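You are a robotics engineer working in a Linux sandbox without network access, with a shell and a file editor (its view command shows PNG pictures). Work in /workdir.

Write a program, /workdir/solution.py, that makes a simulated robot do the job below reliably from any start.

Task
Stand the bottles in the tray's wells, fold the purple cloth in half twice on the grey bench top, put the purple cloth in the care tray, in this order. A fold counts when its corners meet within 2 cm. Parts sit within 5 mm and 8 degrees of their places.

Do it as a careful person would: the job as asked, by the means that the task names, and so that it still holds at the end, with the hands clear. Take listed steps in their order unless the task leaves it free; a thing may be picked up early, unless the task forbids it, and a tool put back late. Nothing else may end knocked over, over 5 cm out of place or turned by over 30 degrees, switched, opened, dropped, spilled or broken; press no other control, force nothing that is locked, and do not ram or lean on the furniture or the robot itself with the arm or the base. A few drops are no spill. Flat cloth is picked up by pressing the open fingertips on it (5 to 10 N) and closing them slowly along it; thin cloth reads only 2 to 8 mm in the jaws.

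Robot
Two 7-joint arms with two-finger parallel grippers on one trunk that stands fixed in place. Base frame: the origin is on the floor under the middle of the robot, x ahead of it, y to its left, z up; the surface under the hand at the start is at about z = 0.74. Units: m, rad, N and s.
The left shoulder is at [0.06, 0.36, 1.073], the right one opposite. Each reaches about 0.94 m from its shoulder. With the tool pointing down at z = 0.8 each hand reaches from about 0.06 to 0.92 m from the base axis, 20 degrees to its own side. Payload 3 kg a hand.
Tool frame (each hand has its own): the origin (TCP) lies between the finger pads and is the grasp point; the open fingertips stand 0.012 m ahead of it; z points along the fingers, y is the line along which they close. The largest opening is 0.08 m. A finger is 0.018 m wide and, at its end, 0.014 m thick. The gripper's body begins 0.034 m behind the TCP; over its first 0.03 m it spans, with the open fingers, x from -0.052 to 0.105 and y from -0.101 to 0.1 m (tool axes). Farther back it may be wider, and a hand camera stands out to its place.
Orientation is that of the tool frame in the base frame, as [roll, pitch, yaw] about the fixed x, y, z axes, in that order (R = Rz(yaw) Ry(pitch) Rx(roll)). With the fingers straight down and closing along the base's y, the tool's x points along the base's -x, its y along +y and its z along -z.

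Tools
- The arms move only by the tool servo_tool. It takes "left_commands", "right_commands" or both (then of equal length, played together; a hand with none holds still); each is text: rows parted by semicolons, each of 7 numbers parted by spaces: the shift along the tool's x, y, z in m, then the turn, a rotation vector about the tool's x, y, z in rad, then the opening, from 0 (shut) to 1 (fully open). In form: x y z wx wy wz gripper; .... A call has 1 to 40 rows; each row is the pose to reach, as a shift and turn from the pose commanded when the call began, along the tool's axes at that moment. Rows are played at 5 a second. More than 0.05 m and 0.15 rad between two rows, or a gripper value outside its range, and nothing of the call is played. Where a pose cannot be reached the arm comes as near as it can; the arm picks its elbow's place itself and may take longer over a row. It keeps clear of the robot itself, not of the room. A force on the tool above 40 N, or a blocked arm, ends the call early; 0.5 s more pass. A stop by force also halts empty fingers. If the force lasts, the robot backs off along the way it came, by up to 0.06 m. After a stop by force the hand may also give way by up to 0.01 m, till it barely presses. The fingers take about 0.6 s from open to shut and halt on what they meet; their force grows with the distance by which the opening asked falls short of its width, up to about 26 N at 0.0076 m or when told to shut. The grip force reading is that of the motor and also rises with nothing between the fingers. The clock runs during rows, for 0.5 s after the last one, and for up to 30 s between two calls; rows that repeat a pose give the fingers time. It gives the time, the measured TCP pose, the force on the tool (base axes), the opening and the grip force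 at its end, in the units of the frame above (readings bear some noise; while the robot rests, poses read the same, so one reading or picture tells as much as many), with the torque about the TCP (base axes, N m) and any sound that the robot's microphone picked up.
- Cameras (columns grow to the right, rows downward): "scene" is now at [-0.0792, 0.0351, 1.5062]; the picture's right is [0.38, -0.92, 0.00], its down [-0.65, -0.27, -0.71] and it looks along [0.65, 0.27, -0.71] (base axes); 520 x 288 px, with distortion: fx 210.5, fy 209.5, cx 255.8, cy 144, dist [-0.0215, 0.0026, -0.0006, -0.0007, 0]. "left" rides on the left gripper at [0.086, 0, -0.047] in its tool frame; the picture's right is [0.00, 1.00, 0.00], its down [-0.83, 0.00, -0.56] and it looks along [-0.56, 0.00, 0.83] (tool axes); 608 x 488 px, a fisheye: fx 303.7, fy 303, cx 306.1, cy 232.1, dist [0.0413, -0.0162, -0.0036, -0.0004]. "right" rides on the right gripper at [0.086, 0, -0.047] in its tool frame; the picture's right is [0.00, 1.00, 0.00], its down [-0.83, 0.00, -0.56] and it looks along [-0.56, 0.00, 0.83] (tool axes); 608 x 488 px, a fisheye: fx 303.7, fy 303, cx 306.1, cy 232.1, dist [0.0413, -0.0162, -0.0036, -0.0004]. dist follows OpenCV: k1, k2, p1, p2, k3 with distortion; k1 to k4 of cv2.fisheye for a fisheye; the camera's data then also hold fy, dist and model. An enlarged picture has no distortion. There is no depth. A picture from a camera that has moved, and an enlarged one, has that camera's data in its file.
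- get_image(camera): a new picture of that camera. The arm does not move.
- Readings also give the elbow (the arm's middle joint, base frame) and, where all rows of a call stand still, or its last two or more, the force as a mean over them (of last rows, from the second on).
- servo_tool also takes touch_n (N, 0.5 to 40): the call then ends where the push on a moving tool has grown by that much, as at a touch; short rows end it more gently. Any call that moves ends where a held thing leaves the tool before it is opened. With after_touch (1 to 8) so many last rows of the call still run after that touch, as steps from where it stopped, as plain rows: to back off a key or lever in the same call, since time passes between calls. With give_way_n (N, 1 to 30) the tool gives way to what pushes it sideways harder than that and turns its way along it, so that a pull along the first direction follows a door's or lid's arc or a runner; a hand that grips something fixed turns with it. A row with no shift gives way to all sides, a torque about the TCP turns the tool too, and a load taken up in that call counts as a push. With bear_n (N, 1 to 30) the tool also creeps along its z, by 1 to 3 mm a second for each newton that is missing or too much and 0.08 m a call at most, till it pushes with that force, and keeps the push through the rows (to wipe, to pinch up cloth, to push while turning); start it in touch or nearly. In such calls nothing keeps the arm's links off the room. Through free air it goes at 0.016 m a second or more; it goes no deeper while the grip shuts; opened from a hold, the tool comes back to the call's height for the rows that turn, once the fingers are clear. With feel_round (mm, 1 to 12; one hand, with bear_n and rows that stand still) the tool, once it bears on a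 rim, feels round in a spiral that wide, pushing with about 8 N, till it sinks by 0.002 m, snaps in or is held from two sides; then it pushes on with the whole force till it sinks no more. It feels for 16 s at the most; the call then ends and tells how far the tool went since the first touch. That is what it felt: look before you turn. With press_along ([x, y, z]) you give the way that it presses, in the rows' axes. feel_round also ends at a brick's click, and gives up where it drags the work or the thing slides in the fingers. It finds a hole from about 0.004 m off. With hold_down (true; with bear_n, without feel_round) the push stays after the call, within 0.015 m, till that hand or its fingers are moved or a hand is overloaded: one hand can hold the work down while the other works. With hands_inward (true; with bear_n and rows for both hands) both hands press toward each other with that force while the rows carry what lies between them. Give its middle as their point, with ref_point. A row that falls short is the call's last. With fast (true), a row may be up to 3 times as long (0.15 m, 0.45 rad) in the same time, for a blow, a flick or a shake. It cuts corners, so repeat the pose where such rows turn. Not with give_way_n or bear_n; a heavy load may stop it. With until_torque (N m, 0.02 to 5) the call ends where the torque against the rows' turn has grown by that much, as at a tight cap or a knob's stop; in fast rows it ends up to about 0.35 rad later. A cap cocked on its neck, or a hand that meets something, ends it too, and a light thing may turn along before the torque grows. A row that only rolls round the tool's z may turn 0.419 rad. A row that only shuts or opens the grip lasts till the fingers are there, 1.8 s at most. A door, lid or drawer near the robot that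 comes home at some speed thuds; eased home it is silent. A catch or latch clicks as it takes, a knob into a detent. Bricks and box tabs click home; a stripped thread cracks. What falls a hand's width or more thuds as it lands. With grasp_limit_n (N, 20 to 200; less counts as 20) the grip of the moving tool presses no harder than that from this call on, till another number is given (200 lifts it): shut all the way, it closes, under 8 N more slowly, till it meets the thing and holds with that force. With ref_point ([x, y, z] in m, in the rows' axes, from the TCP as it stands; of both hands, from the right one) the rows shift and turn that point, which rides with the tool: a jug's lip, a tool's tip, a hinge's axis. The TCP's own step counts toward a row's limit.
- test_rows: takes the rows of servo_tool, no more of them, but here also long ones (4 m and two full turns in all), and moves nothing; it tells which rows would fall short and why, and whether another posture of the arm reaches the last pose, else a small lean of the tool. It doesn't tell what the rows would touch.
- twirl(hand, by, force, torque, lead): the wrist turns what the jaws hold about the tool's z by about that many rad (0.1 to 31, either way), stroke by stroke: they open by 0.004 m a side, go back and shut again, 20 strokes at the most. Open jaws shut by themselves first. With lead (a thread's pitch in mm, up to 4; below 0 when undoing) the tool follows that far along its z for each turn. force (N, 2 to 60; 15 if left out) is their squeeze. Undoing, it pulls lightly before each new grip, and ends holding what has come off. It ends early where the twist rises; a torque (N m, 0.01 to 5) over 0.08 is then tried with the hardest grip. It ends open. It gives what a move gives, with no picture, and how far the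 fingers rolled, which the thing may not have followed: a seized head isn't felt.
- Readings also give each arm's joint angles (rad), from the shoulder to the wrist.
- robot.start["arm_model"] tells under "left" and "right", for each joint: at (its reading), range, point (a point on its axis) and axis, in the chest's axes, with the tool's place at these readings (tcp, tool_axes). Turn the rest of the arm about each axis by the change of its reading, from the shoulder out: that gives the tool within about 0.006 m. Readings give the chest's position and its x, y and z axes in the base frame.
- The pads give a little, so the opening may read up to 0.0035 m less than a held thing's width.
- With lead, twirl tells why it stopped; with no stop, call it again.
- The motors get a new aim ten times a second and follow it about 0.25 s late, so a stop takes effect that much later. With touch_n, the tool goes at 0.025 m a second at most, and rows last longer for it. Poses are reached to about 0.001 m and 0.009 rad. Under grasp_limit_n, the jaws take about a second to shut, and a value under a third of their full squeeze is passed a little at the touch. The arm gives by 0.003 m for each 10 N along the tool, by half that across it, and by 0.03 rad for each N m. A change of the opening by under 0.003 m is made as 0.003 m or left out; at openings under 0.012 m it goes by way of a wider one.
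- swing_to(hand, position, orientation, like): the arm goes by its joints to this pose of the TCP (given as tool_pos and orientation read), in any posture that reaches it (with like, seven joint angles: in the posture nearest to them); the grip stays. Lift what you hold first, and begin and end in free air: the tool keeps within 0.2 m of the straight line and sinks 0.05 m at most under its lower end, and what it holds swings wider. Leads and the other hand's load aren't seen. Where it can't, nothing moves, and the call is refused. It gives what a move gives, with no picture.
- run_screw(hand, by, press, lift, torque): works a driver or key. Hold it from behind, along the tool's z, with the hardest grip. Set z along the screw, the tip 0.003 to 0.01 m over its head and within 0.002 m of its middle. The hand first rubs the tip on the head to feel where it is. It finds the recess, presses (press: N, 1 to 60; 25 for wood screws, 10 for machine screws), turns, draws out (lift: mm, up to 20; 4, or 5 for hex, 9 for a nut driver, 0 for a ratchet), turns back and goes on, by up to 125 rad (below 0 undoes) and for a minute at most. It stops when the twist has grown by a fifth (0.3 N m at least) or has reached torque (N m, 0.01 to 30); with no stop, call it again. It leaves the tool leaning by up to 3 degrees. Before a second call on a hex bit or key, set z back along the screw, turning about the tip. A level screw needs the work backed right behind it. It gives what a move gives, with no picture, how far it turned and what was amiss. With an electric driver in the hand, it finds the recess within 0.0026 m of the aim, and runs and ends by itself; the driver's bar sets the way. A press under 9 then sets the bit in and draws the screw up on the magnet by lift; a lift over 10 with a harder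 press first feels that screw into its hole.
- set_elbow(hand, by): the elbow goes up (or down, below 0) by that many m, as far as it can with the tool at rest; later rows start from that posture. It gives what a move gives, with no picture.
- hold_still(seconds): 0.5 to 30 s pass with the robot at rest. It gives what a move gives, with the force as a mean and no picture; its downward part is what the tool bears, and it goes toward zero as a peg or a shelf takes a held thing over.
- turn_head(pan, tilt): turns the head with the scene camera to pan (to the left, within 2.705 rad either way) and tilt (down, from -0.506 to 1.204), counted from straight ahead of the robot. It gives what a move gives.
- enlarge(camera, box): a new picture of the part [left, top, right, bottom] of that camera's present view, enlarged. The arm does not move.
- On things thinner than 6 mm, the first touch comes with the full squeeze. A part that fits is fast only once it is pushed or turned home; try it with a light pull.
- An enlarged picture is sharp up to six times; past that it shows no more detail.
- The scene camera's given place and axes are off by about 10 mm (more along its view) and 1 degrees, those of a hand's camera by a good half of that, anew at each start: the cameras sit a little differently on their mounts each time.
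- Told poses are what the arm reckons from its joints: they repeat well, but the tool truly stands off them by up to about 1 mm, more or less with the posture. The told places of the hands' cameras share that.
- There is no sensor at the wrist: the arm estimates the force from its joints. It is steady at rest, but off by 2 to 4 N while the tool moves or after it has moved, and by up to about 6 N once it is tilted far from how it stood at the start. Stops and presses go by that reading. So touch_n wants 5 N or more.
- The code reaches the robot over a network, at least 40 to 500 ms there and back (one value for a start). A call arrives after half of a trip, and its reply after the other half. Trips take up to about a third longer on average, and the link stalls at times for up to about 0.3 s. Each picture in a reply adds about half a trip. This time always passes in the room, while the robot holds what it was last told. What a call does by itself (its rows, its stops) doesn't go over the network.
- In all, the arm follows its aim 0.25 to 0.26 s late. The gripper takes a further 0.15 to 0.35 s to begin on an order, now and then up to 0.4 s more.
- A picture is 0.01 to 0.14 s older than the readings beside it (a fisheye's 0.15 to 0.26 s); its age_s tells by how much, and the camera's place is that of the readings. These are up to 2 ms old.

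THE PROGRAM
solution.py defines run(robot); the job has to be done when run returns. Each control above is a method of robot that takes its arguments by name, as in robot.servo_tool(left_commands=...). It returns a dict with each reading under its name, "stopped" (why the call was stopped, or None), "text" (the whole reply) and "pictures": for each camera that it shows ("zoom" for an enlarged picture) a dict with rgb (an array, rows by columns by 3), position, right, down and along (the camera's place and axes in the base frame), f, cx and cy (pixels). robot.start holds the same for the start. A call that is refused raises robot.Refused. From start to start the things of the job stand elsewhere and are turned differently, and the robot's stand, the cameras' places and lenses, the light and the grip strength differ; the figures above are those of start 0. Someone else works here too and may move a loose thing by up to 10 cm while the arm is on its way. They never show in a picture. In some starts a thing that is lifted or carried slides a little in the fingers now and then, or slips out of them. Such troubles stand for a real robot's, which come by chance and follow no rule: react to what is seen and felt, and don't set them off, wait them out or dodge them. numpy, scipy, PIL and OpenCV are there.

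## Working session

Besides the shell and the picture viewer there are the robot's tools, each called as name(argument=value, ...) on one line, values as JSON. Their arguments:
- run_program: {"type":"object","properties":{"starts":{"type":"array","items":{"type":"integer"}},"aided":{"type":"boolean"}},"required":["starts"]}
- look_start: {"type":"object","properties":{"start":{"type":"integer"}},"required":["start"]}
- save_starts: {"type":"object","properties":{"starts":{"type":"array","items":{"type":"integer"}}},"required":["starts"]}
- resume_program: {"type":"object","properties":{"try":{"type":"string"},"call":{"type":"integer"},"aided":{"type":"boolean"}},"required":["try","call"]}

Start 0 reads:
clock: 0.0
left_tool_pos: [0.4375, 0.3227, 1.0791]
left_orientation: [3.141, 0.002, 3.141]
left_force: [0.0, 0.0, 0.0]
left_ft_torque: [0.0, 0.0, 0.0]
left_width: 0.08
left_gripper_force: 0.0
left_joint angles: [0.056, -0.531, 0.04, 2.574, 0.023, 1.096, 0.079]
left_elbow: [-0.0292, 0.3619, 1.387]
right_tool_pos: [0.5247, -0.0063, 1.0128]
right_orientation: [-3.142, 0.0, 3.141]
right_force: [0.0, 0.0, 0.0]
right_ft_torque: [0.0, 0.0, 0.0]
right_width: 0.08
right_gripper_force: 0.0
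right_joint angles: [0.564, 0.166, 0.089, 2.012, -0.017, 0.963, 0.661]
right_elbow: [0.169, -0.2821, 1.371]
chest position: [0.0001, -0.0002, 1.073]
chest axes: [[1.0, 0.0004, 0.0], [-0.0004, 1.0, 0.0], [0.0, 0.0, 1.0]]
head pan, tilt: [0.393, 0.787]
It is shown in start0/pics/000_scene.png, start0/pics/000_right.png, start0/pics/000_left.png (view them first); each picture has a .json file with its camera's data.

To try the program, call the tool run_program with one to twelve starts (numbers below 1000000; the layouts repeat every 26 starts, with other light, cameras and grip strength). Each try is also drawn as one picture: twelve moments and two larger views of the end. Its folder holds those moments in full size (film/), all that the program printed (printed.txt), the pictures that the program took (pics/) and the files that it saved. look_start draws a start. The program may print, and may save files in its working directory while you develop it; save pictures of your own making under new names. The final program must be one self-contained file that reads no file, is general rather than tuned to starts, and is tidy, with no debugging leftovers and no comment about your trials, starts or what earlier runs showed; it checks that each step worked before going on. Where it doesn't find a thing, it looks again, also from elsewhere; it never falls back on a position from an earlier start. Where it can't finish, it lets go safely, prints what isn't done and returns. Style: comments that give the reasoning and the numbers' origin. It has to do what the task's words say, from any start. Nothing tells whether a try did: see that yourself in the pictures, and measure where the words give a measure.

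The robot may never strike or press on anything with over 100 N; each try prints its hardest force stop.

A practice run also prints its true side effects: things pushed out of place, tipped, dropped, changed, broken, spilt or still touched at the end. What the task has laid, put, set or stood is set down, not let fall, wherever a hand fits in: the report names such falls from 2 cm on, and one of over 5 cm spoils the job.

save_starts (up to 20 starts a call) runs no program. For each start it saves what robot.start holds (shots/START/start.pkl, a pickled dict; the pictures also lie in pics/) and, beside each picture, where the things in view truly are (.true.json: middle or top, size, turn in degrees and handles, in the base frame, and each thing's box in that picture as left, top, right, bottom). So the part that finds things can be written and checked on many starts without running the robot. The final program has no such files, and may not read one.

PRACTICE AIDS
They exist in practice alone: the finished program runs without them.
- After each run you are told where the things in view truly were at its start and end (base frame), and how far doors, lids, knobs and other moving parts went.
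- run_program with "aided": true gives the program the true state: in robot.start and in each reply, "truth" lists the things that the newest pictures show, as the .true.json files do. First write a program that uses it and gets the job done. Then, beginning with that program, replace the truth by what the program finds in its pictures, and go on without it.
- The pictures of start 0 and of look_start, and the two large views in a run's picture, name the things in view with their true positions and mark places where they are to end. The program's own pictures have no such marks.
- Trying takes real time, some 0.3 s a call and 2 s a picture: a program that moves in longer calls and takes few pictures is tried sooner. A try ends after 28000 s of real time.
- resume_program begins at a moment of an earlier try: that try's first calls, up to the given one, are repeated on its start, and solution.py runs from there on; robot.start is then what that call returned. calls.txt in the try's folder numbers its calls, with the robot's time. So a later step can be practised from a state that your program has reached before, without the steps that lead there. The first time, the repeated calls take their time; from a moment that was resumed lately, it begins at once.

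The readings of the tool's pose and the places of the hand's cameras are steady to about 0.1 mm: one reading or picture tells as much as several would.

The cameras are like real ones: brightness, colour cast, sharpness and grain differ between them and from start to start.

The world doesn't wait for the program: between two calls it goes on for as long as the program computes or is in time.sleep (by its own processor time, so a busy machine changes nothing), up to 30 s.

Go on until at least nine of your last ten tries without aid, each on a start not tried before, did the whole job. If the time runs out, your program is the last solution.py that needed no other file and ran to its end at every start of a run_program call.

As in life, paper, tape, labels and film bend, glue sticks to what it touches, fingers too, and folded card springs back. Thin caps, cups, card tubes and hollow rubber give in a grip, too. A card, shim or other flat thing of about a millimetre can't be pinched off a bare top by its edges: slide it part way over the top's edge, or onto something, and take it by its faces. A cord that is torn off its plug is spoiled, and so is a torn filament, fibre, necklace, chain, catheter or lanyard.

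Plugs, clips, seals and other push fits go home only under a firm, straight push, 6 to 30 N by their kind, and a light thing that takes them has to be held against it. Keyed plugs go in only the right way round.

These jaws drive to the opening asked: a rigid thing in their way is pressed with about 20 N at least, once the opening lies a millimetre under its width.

```bash
cd /workdir; ls -laR . | head -50; cat start0/pics/*.json; nproc; python3 -c "import numpy, scipy, cv2, PIL; print(numpy.__version__, scipy.__version__, cv2.__version__)"
```

```text
.:
total 16
drwxr-xr-x  4 agent agent 4096 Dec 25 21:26 .
drwxr-xr-x 22 root  root  4096 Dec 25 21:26 ..
drwxr-xr-x  2 agent agent 4096 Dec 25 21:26 pics
drwxr-xr-x  3 agent agent 4096 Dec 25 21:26 start0

./pics:
total 8
drwxr-xr-x 2 agent agent 4096 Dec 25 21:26 .
drwxr-xr-x 4 agent agent 4096 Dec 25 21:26 ..

./start0:
total 12
drwxr-xr-x 3 agent agent 4096 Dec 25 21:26 .
drwxr-xr-x 4 agent agent 4096 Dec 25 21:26 ..
drwxr-xr-x 2 agent agent 4096 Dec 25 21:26 pics

./start0/pics:
total 1056
drwxr-xr-x 2 agent agent   4096 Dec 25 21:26 .
drwxr-xr-x 3 agent agent   4096 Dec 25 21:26 ..
-rw-r--r-- 1 agent agent    274 Jan  1  1970 000_left.json
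-rw-r--r-- 1 agent agent 443286 Jan  1  1970 000_left.png
-rw-r--r-- 1 agent agent    273 Jan  1  1970 000_right.json
-rw-r--r-- 1 agent agent 409380 Jan  1  1970 000_right.png
-rw-r--r-- 1 agent agent    278 Jan  1  1970 000_scene.json
-rw-r--r-- 1 agent agent 204699 Jan  1  1970 000_scene.png
{"position": [0.3502, 0.3228, 1.1254], "right": [0.0018, 1.0, -0.0009], "down": [0.8257, -0.001, 0.5641], "along": [0.5641, -0.0018, -0.8257], "f": 303.7, "cx": 306.1, "cy": 232.1, "fy": 303.0, "dist": [0.0413, -0.0162, -0.0036, -0.0004], "model": "fisheye", "age_s": 0.242}{"position": [0.4387, -0.0074, 1.0601], "right": [0.0001, 1.0, -0.0004], "down": [0.827, 0.0002, 0.5621], "along": [0.5621, -0.0004, -0.827], "f": 303.7, "cx": 306.1, "cy": 232.1, "fy": 303.0, "dist": [0.0413, -0.0162, -0.0036, -0.0004], "model": "fisheye", "age_s": 0.163}{"position": [-0.0792, 0.0351, 1.5062], "right": [0.3831, -0.9237, 0.0], "down": [-0.6549, -0.2716, -0.7053], "along": [0.6514, 0.2702, -0.709], "f": 210.5, "cx": 255.8, "cy": 144.0, "fy": 209.5, "dist": [-0.0215, 0.0026, -0.0006, -0.0007, 0], "model": "radial", "age_s": 0.098}2
2.3.5 1.16.1 4.12.0
```

View /workdir/start0/pics/000_scene.png

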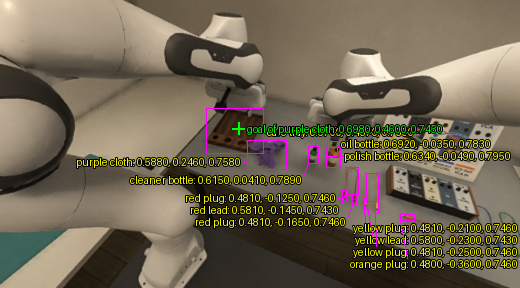

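View /workdir/start0/pics/000_right.png

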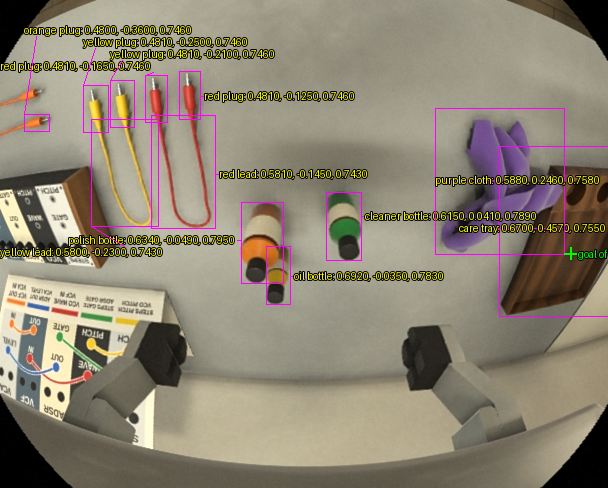

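View /workdir/start0/pics/000_left.png

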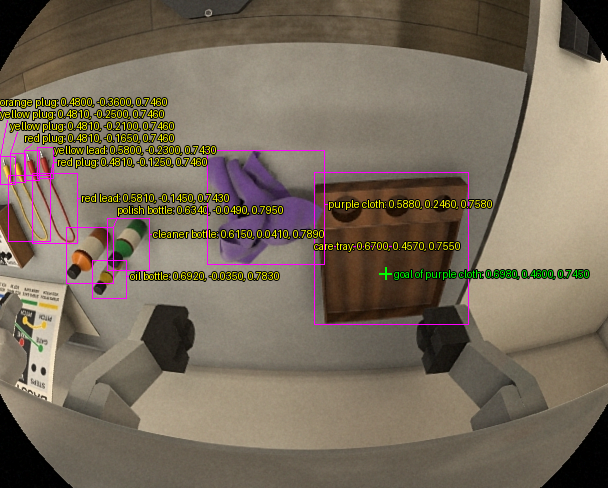

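save_starts(starts=[0,1,2,3,4,5,6,7,8,9,10,11,12,13,14,15,16,17,18,19])

```text
shots/0: start.pkl, pics/000_scene.true.json, pics/000_right.true.json, pics/000_left.true.json
shots/1: start.pkl, pics/000_scene.true.json, pics/000_right.true.json, pics/000_left.true.json
shots/2: start.pkl, pics/000_scene.true.json, pics/000_right.true.json, pics/000_left.true.json
shots/3: start.pkl, pics/000_scene.true.json, pics/000_right.true.json, pics/000_left.true.json
shots/4: start.pkl, pics/000_scene.true.json, pics/000_right.true.json, pics/000_left.true.json
shots/5: start.pkl, pics/000_scene.true.json, pics/000_right.true.json, pics/000_left.true.json
shots/6: start.pkl, pics/000_scene.true.json, pics/000_right.true.json, pics/000_left.true.json
shots/7: start.pkl, pics/000_scene.true.json, pics/000_right.true.json, pics/000_left.true.json
shots/8: start.pkl, pics/000_scene.true.json, pics/000_right.true.json, pics/000_left.true.json
shots/9: start.pkl, pics/000_scene.true.json, pics/000_right.true.json, pics/000_left.true.json
shots/10: start.pkl, pics/000_scene.true.json, pics/000_right.true.json, pics/000_left.true.json
shots/11: start.pkl, pics/000_scene.true.json, pics/000_right.true.json, pics/000_left.true.json
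shots/12: start.pkl, pics/000_scene.true.json, pics/000_right.true.json, pics/000_left.true.json
shots/13: start.pkl, pics/000_scene.true.json, pics/000_right.true.json, pics/000_left.true.json
shots/14: start.pkl, pics/000_scene.true.json, pics/000_right.true.json, pics/000_left.true.json
shots/15: start.pkl, pics/000_scene.true.json, pics/000_right.true.json, pics/000_left.true.json
shots/16: start.pkl, pics/000_scene.true.json, pics/000_right.true.json, pics/000_left.true.json
shots/17: start.pkl, pics/000_scene.true.json, pics/000_right.true.json, pics/000_left.true.json
shots/18: start.pkl, pics/000_scene.true.json, pics/000_right.true.json, pics/000_left.true.json
shots/19: start.pkl, pics/000_scene.true.json, pics/000_right.true.json, pics/000_left.true.json
```

save_starts(starts=[20,21,22,23,24,25,26,27,28,29,30,31])

```text
shots/20: start.pkl, pics/000_scene.true.json, pics/000_right.true.json, pics/000_left.true.json
shots/21: start.pkl, pics/000_scene.true.json, pics/000_right.true.json, pics/000_left.true.json
shots/22: start.pkl, pics/000_scene.true.json, pics/000_right.true.json, pics/000_left.true.json
shots/23: start.pkl, pics/000_scene.true.json, pics/000_right.true.json, pics/000_left.true.json
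shots/24: start.pkl, pics/000_scene.true.json, pics/000_right.true.json, pics/000_left.true.json
shots/25: start.pkl, pics/000_scene.true.json, pics/000_right.true.json, pics/000_left.true.json
shots/26: start.pkl, pics/000_scene.true.json, pics/000_right.true.json, pics/000_left.true.json
shots/27: start.pkl, pics/000_scene.true.json, pics/000_right.true.json, pics/000_left.true.json
shots/28: start.pkl, pics/000_scene.true.json, pics/000_right.true.json, pics/000_left.true.json
shots/29: start.pkl, pics/000_scene.true.json, pics/000_right.true.json, pics/000_left.true.json
shots/30: start.pkl, pics/000_scene.true.json, pics/000_right.true.json, pics/000_left.true.json
shots/31: start.pkl, pics/000_scene.true.json, pics/000_right.true.json, pics/000_left.true.json
```

look_start(start=1)

```text
clock: 0.0
left_tool_pos: [0.5189, 0.4347, 1.0255]
left_orientation: [-3.141, 0.0, 3.141]
left_force: [0.0, 0.0, 0.0]
left_ft_torque: [0.0, 0.0, 0.0]
left_width: 0.0799
left_gripper_force: 0.0
left_joint angles: [-0.194, -0.19, 0.031, 2.41, 0.009, 0.923, -0.168]
left_elbow: [0.0811, 0.3621, 1.399]
right_tool_pos: [0.572, -0.1082, 0.9955]
right_orientation: [-3.142, 0.0, -3.142]
right_force: [0.0, 0.0, 0.0]
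right_ft_torque: [0.0, 0.0, 0.0]
right_width: 0.0799
right_gripper_force: 0.1
right_joint angles: [0.382, 0.15, 0.077, 2.082, -0.016, 0.911, 0.468]
right_elbow: [0.1769, -0.306, 1.373]
chest position: [-0.0001, -0.0002, 1.073]
chest axes: [[1.0, 0.0, 0.0], [0.0, 1.0, 0.0], [0.0, 0.0, 1.0]]
head pan, tilt: [0.171, 0.843]
pictures: runs/003_start1/pics/000_scene.png, runs/003_start1/pics/000_right.png, runs/003_start1/pics/000_left.png
```

```bash
cd /workdir; ls shots/0 shots/0/pics; cat shots/0/pics/000_left.true.json; echo; cat shots/0/pics/000_scene.true.json; echo; python3 -c "
import pickle
s=pickle.load(open('shots/0/start.pkl','rb'))
for k,v in s.items():
    if k=='pictures':
        for c,p in v.items(): print(c,{a:(b if a!='rgb' else b.shape) for a,b in p.items()})
    else: print(k,repr(v))
"
```

```text
shots/0:
pics
start.pkl

shots/0/pics:
000_left.json
000_left.png
000_left.true.json
000_right.json
000_right.png
000_right.true.json
000_scene.json
000_scene.png
000_scene.true.json
{"time_s": 0.0, "things": [{"name": "care tray", "centre": [0.67, 0.457, 0.755], "size": [0.22, 0.276, 0.03], "yaw": 95.0, "tilt": 0, "foot_top_z": [0.74, 0.77], "box": [314, 172, 468, 324]}, {"name": "polish bottle", "centre": [0.634, -0.049, 0.795], "size": [0.04, 0.04, 0.11], "yaw": 98.0, "tilt": 0, "foot_top_z": [0.74, 0.85], "box": [66, 227, 113, 283]}, {"name": "cleaner bottle", "centre": [0.615, 0.041, 0.789], "size": [0.033, 0.033, 0.098], "yaw": 89.0, "tilt": 0, "foot_top_z": [0.74, 0.838], "box": [107, 218, 149, 270]}, {"name": "oil bottle", "centre": [0.692, -0.035, 0.783], "size": [0.026, 0.026, 0.086], "yaw": 64.0, "tilt": 0, "foot_top_z": [0.74, 0.826], "box": [92, 260, 126, 298]}, {"name": "purple cloth", "centre": [0.588, 0.246, 0.758], "corners": [[0.497, 0.189,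 0.747], [0.673, 0.194, 0.756], [0.626, 0.333, 0.742], [0.565, 0.347, 0.771]], "top_z": 0.8, "own_corners": [[0.495, 0.262, 0.741], [0.497, 0.189, 0.747], [0.644, 0.268, 0.743], [0.565, 0.347, 0.771]], "lies_open": 0.23, "box": [207, 150, 324, 264]}, {"name": "tray", "top": [0.698, 0.46, 0.745], "size": [0.21, 0.21], "yaw": 95.0}, {"name": "red plug", "centre": [0.481, -0.125, 0.746], "size": [0.012, 0.012, 0.049], "yaw": -90.0, "tilt": 90, "foot_top_z": [0.74, 0.752], "box": [37, 147, 53, 178]}, {"name": "red lead", "centre": [0.581, -0.145, 0.743], "corners": [[0.504, -0.125, 0.746], [0.504, -0.165, 0.746], [0.64, -0.164, 0.742], [0.644, -0.129, 0.742]], "top_z": 0.746, "box": [32, 173, 77, 243]}, {"name": "red plug", "centre": [0.481, -0.165, 0.746], "size": [0.012, 0.012, 0.049], "yaw": -90.0, "tilt": 90, "foot_top_z": [0.74, 0.752], "box": [24, 150, 39, 180]}, {"name": "yellow plug", "centre": [0.481, -0.21, 0.746], "size": [0.012, 0.012, 0.049], "yaw": -90.0, "tilt": 90, "foot_top_z": [0.74, 0.752], "box": [10, 153, 25, 182]}, {"name": "yellow lead", "centre": [0.58, -0.23, 0.743], "corners": [[0.504, -0.21, 0.746], [0.504, -0.25, 0.746], [0.64, -0.242, 0.742], [0.64, -0.211, 0.742]], "top_z": 0.746, "box": [8, 175, 50, 241]}, {"name": "yellow plug", "centre": [0.481, -0.25, 0.746], "size": [0.012, 0.012, 0.049], "yaw": -90.0, "tilt": 90, "foot_top_z": [0.74, 0.752], "box": [0, 156, 15, 184]}, {"name": "orange plug", "centre": [0.48, -0.36, 0.746], "size": [0.012, 0.012, 0.049], "yaw": -180.0, "tilt": 90, "foot_top_z": [0.74, 0.752], "box": [-24, 171, -12, 180]}]}
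{"time_s": 0.0, "things": [{"name": "care tray", "centre": [0.67, 0.457, 0.755], "size": [0.22, 0.276, 0.03], "yaw": 95.0, "tilt": 0, "foot_top_z": [0.74, 0.77], "box": [206, 108, 263, 153]}, {"name": "polish bottle", "centre": [0.634, -0.049, 0.795], "size": [0.04, 0.04, 0.11], "yaw": 98.0, "tilt": 0, "foot_top_z": [0.74, 0.85], "box": [326, 147, 340, 167]}, {"name": "cleaner bottle", "centre": [0.615, 0.041, 0.789], "size": [0.033, 0.033, 0.098], "yaw": 89.0, "tilt": 0, "foot_top_z": [0.74, 0.838], "box": [308, 146, 318, 163]}, {"name": "oil bottle", "centre": [0.692, -0.035, 0.783], "size": [0.026, 0.026, 0.086], "yaw": 64.0, "tilt": 0, "foot_top_z": [0.74, 0.826], "box": [327, 141, 337, 156]}, {"name": "purple cloth", "centre": [0.588, 0.246, 0.758], "corners": [[0.497, 0.189, 0.747], [0.673, 0.194, 0.756], [0.626, 0.333, 0.742], [0.565, 0.347, 0.771]], "top_z": 0.8, "own_corners": [[0.495, 0.262, 0.741], [0.497, 0.189, 0.747], [0.644, 0.268, 0.743], [0.565, 0.347, 0.771]], "lies_open": 0.23, "box": [247, 140, 286, 169]}, {"name": "tray", "top": [0.698, 0.46, 0.745], "size": [0.21, 0.21], "yaw": 95.0}, {"name": "red plug", "centre": [0.481, -0.125, 0.746], "size": [0.012, 0.012, 0.049], "yaw": -90.0, "tilt": 90, "foot_top_z": [0.74, 0.752], "box": [342, 190, 346, 201]}, {"name": "red lead", "centre": [0.581, -0.145, 0.743], "corners": [[0.504, -0.125, 0.746], [0.504, -0.165, 0.746], [0.64, -0.164, 0.742], [0.644, -0.129, 0.742]], "top_z": 0.746, "box": [345, 167, 358, 194]}, {"name": "red plug", "centre": [0.481, -0.165, 0.746], "size": [0.012, 0.012, 0.049], "yaw": -90.0, "tilt": 90, "foot_top_z": [0.74, 0.752], "box": [352, 194, 356, 205]}, {"name": "yellow plug", "centre": [0.481, -0.21, 0.746], "size": [0.012, 0.012, 0.049], "yaw": -90.0, "tilt": 90, "foot_top_z":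 [0.74, 0.752], "box": [364, 198, 367, 208]}, {"name": "yellow lead", "centre": [0.58, -0.23, 0.743], "corners": [[0.504, -0.21, 0.746], [0.504, -0.25, 0.746], [0.64, -0.242, 0.742], [0.64, -0.211, 0.742]], "top_z": 0.746, "box": [366, 173, 378, 201]}, {"name": "yellow plug", "centre": [0.481, -0.25, 0.746], "size": [0.012, 0.012, 0.049], "yaw": -90.0, "tilt": 90, "foot_top_z": [0.74, 0.752], "box": [375, 201, 378, 212]}, {"name": "orange plug", "centre": [0.48, -0.36, 0.746], "size": [0.012, 0.012, 0.049], "yaw": -180.0, "tilt": 90, "foot_top_z": [0.74, 0.752], "box": [400, 214, 414, 220]}]}
stopped None
text 'clock: 0.0\nleft_tool_pos: [0.4375, 0.3227, 1.0791]\nleft_orientation: [3.141, 0.002, 3.141]\nleft_force: [0.0, 0.0, 0.0]\nleft_ft_torque: [0.0, 0.0, 0.0]\nleft_width: 0.08\nleft_gripper_force: 0.0\nleft_joint angles: [0.056, -0.531, 0.04, 2.574, 0.023, 1.096, 0.079]\nleft_elbow: [-0.0292, 0.3619, 1.387]\nright_tool_pos: [0.5247, -0.0063, 1.0128]\nright_orientation: [-3.142, 0.0, 3.141]\nright_force: [0.0, 0.0, 0.0]\nright_ft_torque: [0.0, 0.0, 0.0]\nright_width: 0.08\nright_gripper_force: 0.0\nright_joint angles: [0.564, 0.166, 0.089, 2.012, -0.017, 0.963, 0.661]\nright_elbow: [0.169, -0.2821, 1.371]\nchest position: [0.0001, -0.0002, 1.073]\nchest axes: [[1.0, 0.0004, 0.0], [-0.0004, 1.0, 0.0], [0.0, 0.0, 1.0]]\nhead pan, tilt: [0.393, 0.787]'
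clock 0.0
left_tool_pos [0.4375, 0.3227, 1.0791]
left_orientation [3.141, 0.002, 3.141]
left_force [0.0, 0.0, 0.0]
left_ft_torque [0.0, 0.0, 0.0]
left_width 0.08
left_gripper_force 0.0
left_joint angles [0.056, -0.531, 0.04, 2.574, 0.023, 1.096, 0.079]
left_elbow [-0.0292, 0.3619, 1.387]
right_tool_pos [0.5247, -0.0063, 1.0128]
right_orientation [-3.142, 0.0, 3.141]
right_force [0.0, 0.0, 0.0]
right_ft_torque [0.0, 0.0, 0.0]
right_width 0.08
right_gripper_force 0.0
right_joint angles [0.564, 0.166, 0.089, 2.012, -0.017, 0.963, 0.661]
right_elbow [0.169, -0.2821, 1.371]
chest position [0.0001, -0.0002, 1.073]
chest axes [[1.0, 0.0004, 0.0], [-0.0004, 1.0, 0.0], [0.0, 0.0, 1.0]]
head pan, tilt [0.393, 0.787]
scene {'position': array([-0.0792,  0.0351,  1.5062]), 'right': array([ 0.3831, -0.9237,  0.    ]), 'down': array([-0.6549, -0.2716, -0.7053]), 'along': array([ 0.6514,  0.2702, -0.709 ]), 'f': 210.5, 'cx': 255.8, 'cy': 144.0, 'fy': 209.5, 'dist': array([-0.0215,  0.0026, -0.0006, -0.0007,  0.    ]), 'model': 'radial', 'age_s': 0.098, 'rgb': (288, 520, 3)}
right {'position': array([ 0.4387, -0.0074,  1.0601]), 'right': array([ 1.e-04,  1.e+00, -4.e-04]), 'down': array([8.270e-01, 2.000e-04, 5.621e-01]), 'along': array([ 5.621e-01, -4.000e-04, -8.270e-01]), 'f': 303.7, 'cx': 306.1, 'cy': 232.1, 'fy': 303.0, 'dist': array([ 0.0413, -0.0162, -0.0036, -0.0004]), 'model': 'fisheye', 'age_s': 0.163, 'rgb': (488, 608, 3)}
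left {'position': array([0.3502, 0.3228, 1.1254]), 'right': array([ 1.8e-03,  1.0e+00, -9.0e-04]), 'down': array([ 0.8257, -0.001 ,  0.5641]), 'along': array([ 0.5641, -0.0018, -0.8257]), 'f': 303.7, 'cx': 306.1, 'cy': 232.1, 'fy': 303.0, 'dist': array([ 0.0413, -0.0162, -0.0036, -0.0004]), 'model': 'fisheye', 'age_s': 0.242, 'rgb': (488, 608, 3)}
arm_model {'left': {'at': [0.05498, -0.53041, 0.04014, 2.57384, 0.02269, 1.09554, 0.07819], 'range': [[-2.86234, 2.86234], [-1.72788, 1.72788], [-2.86234, 2.86234], [0.10472, 3.03687], [-2.86234, 2.86234], [-0.57596, 3.12414], [-3.64774, 2.07694]], 'point': [[0.06, 0.36, 0.0], [0.06, 0.36, 0.0], [-0.0996, 0.3688, 0.2726], [-0.0288, 0.3616, 0.3143], [0.3493, 0.3296, 0.2128], [0.3493, 0.3296, 0.2128], [0.4373, 0.3227, 0.1061]], 'axis': [[0.0, 0.0, -1.0], [0.055, 0.9985, 0.0], [0.5051, -0.0278, -0.8626], [0.0895, 0.9958, 0.0203], [-0.8875, 0.0705, 0.4554], [0.0793, 0.9969, 0.0001], [-0.0025, 0.0001, 1.0]], 'slides': [False, False, False, False, False, False, False], 'tcp': [0.4375, 0.3227, 0.0061], 'tool_axes': [[-1.0, 0.0012, -0.0025], [0.0012, 1.0, -0.0001], [0.0025, -0.0001, -1.0]]}, 'right': {'at': [0.56426, 0.1665, 0.08954, 2.01184, -0.01798, 0.9636, 0.66235], 'range': [[-2.86234, 2.86234], [-1.72788, 1.72788], [-2.86234, 2.86234], [0.10472, 3.03687], [-2.86234, 2.86234], [-0.57596, 3.12414], [-3.64774, 2.07694]], 'point': [[0.06, -0.36, 0.0], [0.06, -0.36, 0.0], [0.1043, -0.332, 0.3116], [0.1688, -0.2824, 0.298], [0.4554, -0.0606, 0.1468], [0.4554, -0.0606, 0.1468], [0.5248, -0.0064, 0.0398]], 'axis': [[0.0, 0.0, 1.0], [-0.5348, 0.845, 0.0], [0.14, 0.0886, 0.9862], [-0.6071, 0.7945, 0.0148], [0.6475, 0.5055, -0.5703], [-0.6153, 0.7883, 0.0001], [0.0002, 0.0003, -1.0]], 'slides': [False, False, False, False, False, False, False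], 'tcp': [0.5248, -0.0064, -0.0602], 'tool_axes': [[-1.0, -0.0004, -0.0002], [-0.0004, 1.0, 0.0003], [0.0002, 0.0003, -1.0]]}}
```

```bash
cd /workdir; mkdir -p tmp; cat > tmp/m.py <<'E'
import cv2,numpy as np
for k in range(3):
    ims=[]
    for s in range(k*9,k*9+9):
        im=cv2.imread(f'shots/{s}/pics/000_left.png'); cv2.putText(im,str(s),(10,30),0,1,(0,255,255),2); ims.append(im)
    cv2.imwrite(f'tmp/left{k}.png',np.vstack([np.hstack(ims[i*3:i*3+3]) for i in range(3)]))
    ims=[]
    for s in range(k*9,k*9+9):
        im=cv2.imread(f'shots/{s}/pics/000_right.png'); cv2.putText(im,str(s),(10,30),0,1,(0,255,255),2); ims.append(im)
    cv2.imwrite(f'tmp/right{k}.png',np.vstack([np.hstack(ims[i*3:i*3+3]) for i in range(3)]))
    ims=[]
    for s in range(k*9,k*9+9):
        im=cv2.imread(f'shots/{s}/pics/000_scene.png'); cv2.putText(im,str(s),(10,30),0,1,(0,255,255),2); ims.append(im)
    cv2.imwrite(f'tmp/scene{k}.png',np.vstack([np.hstack(ims[i*3:i*3+3]) for i in range(3)]))
E
python3 tmp/m.py
```

```text
(no output)
```

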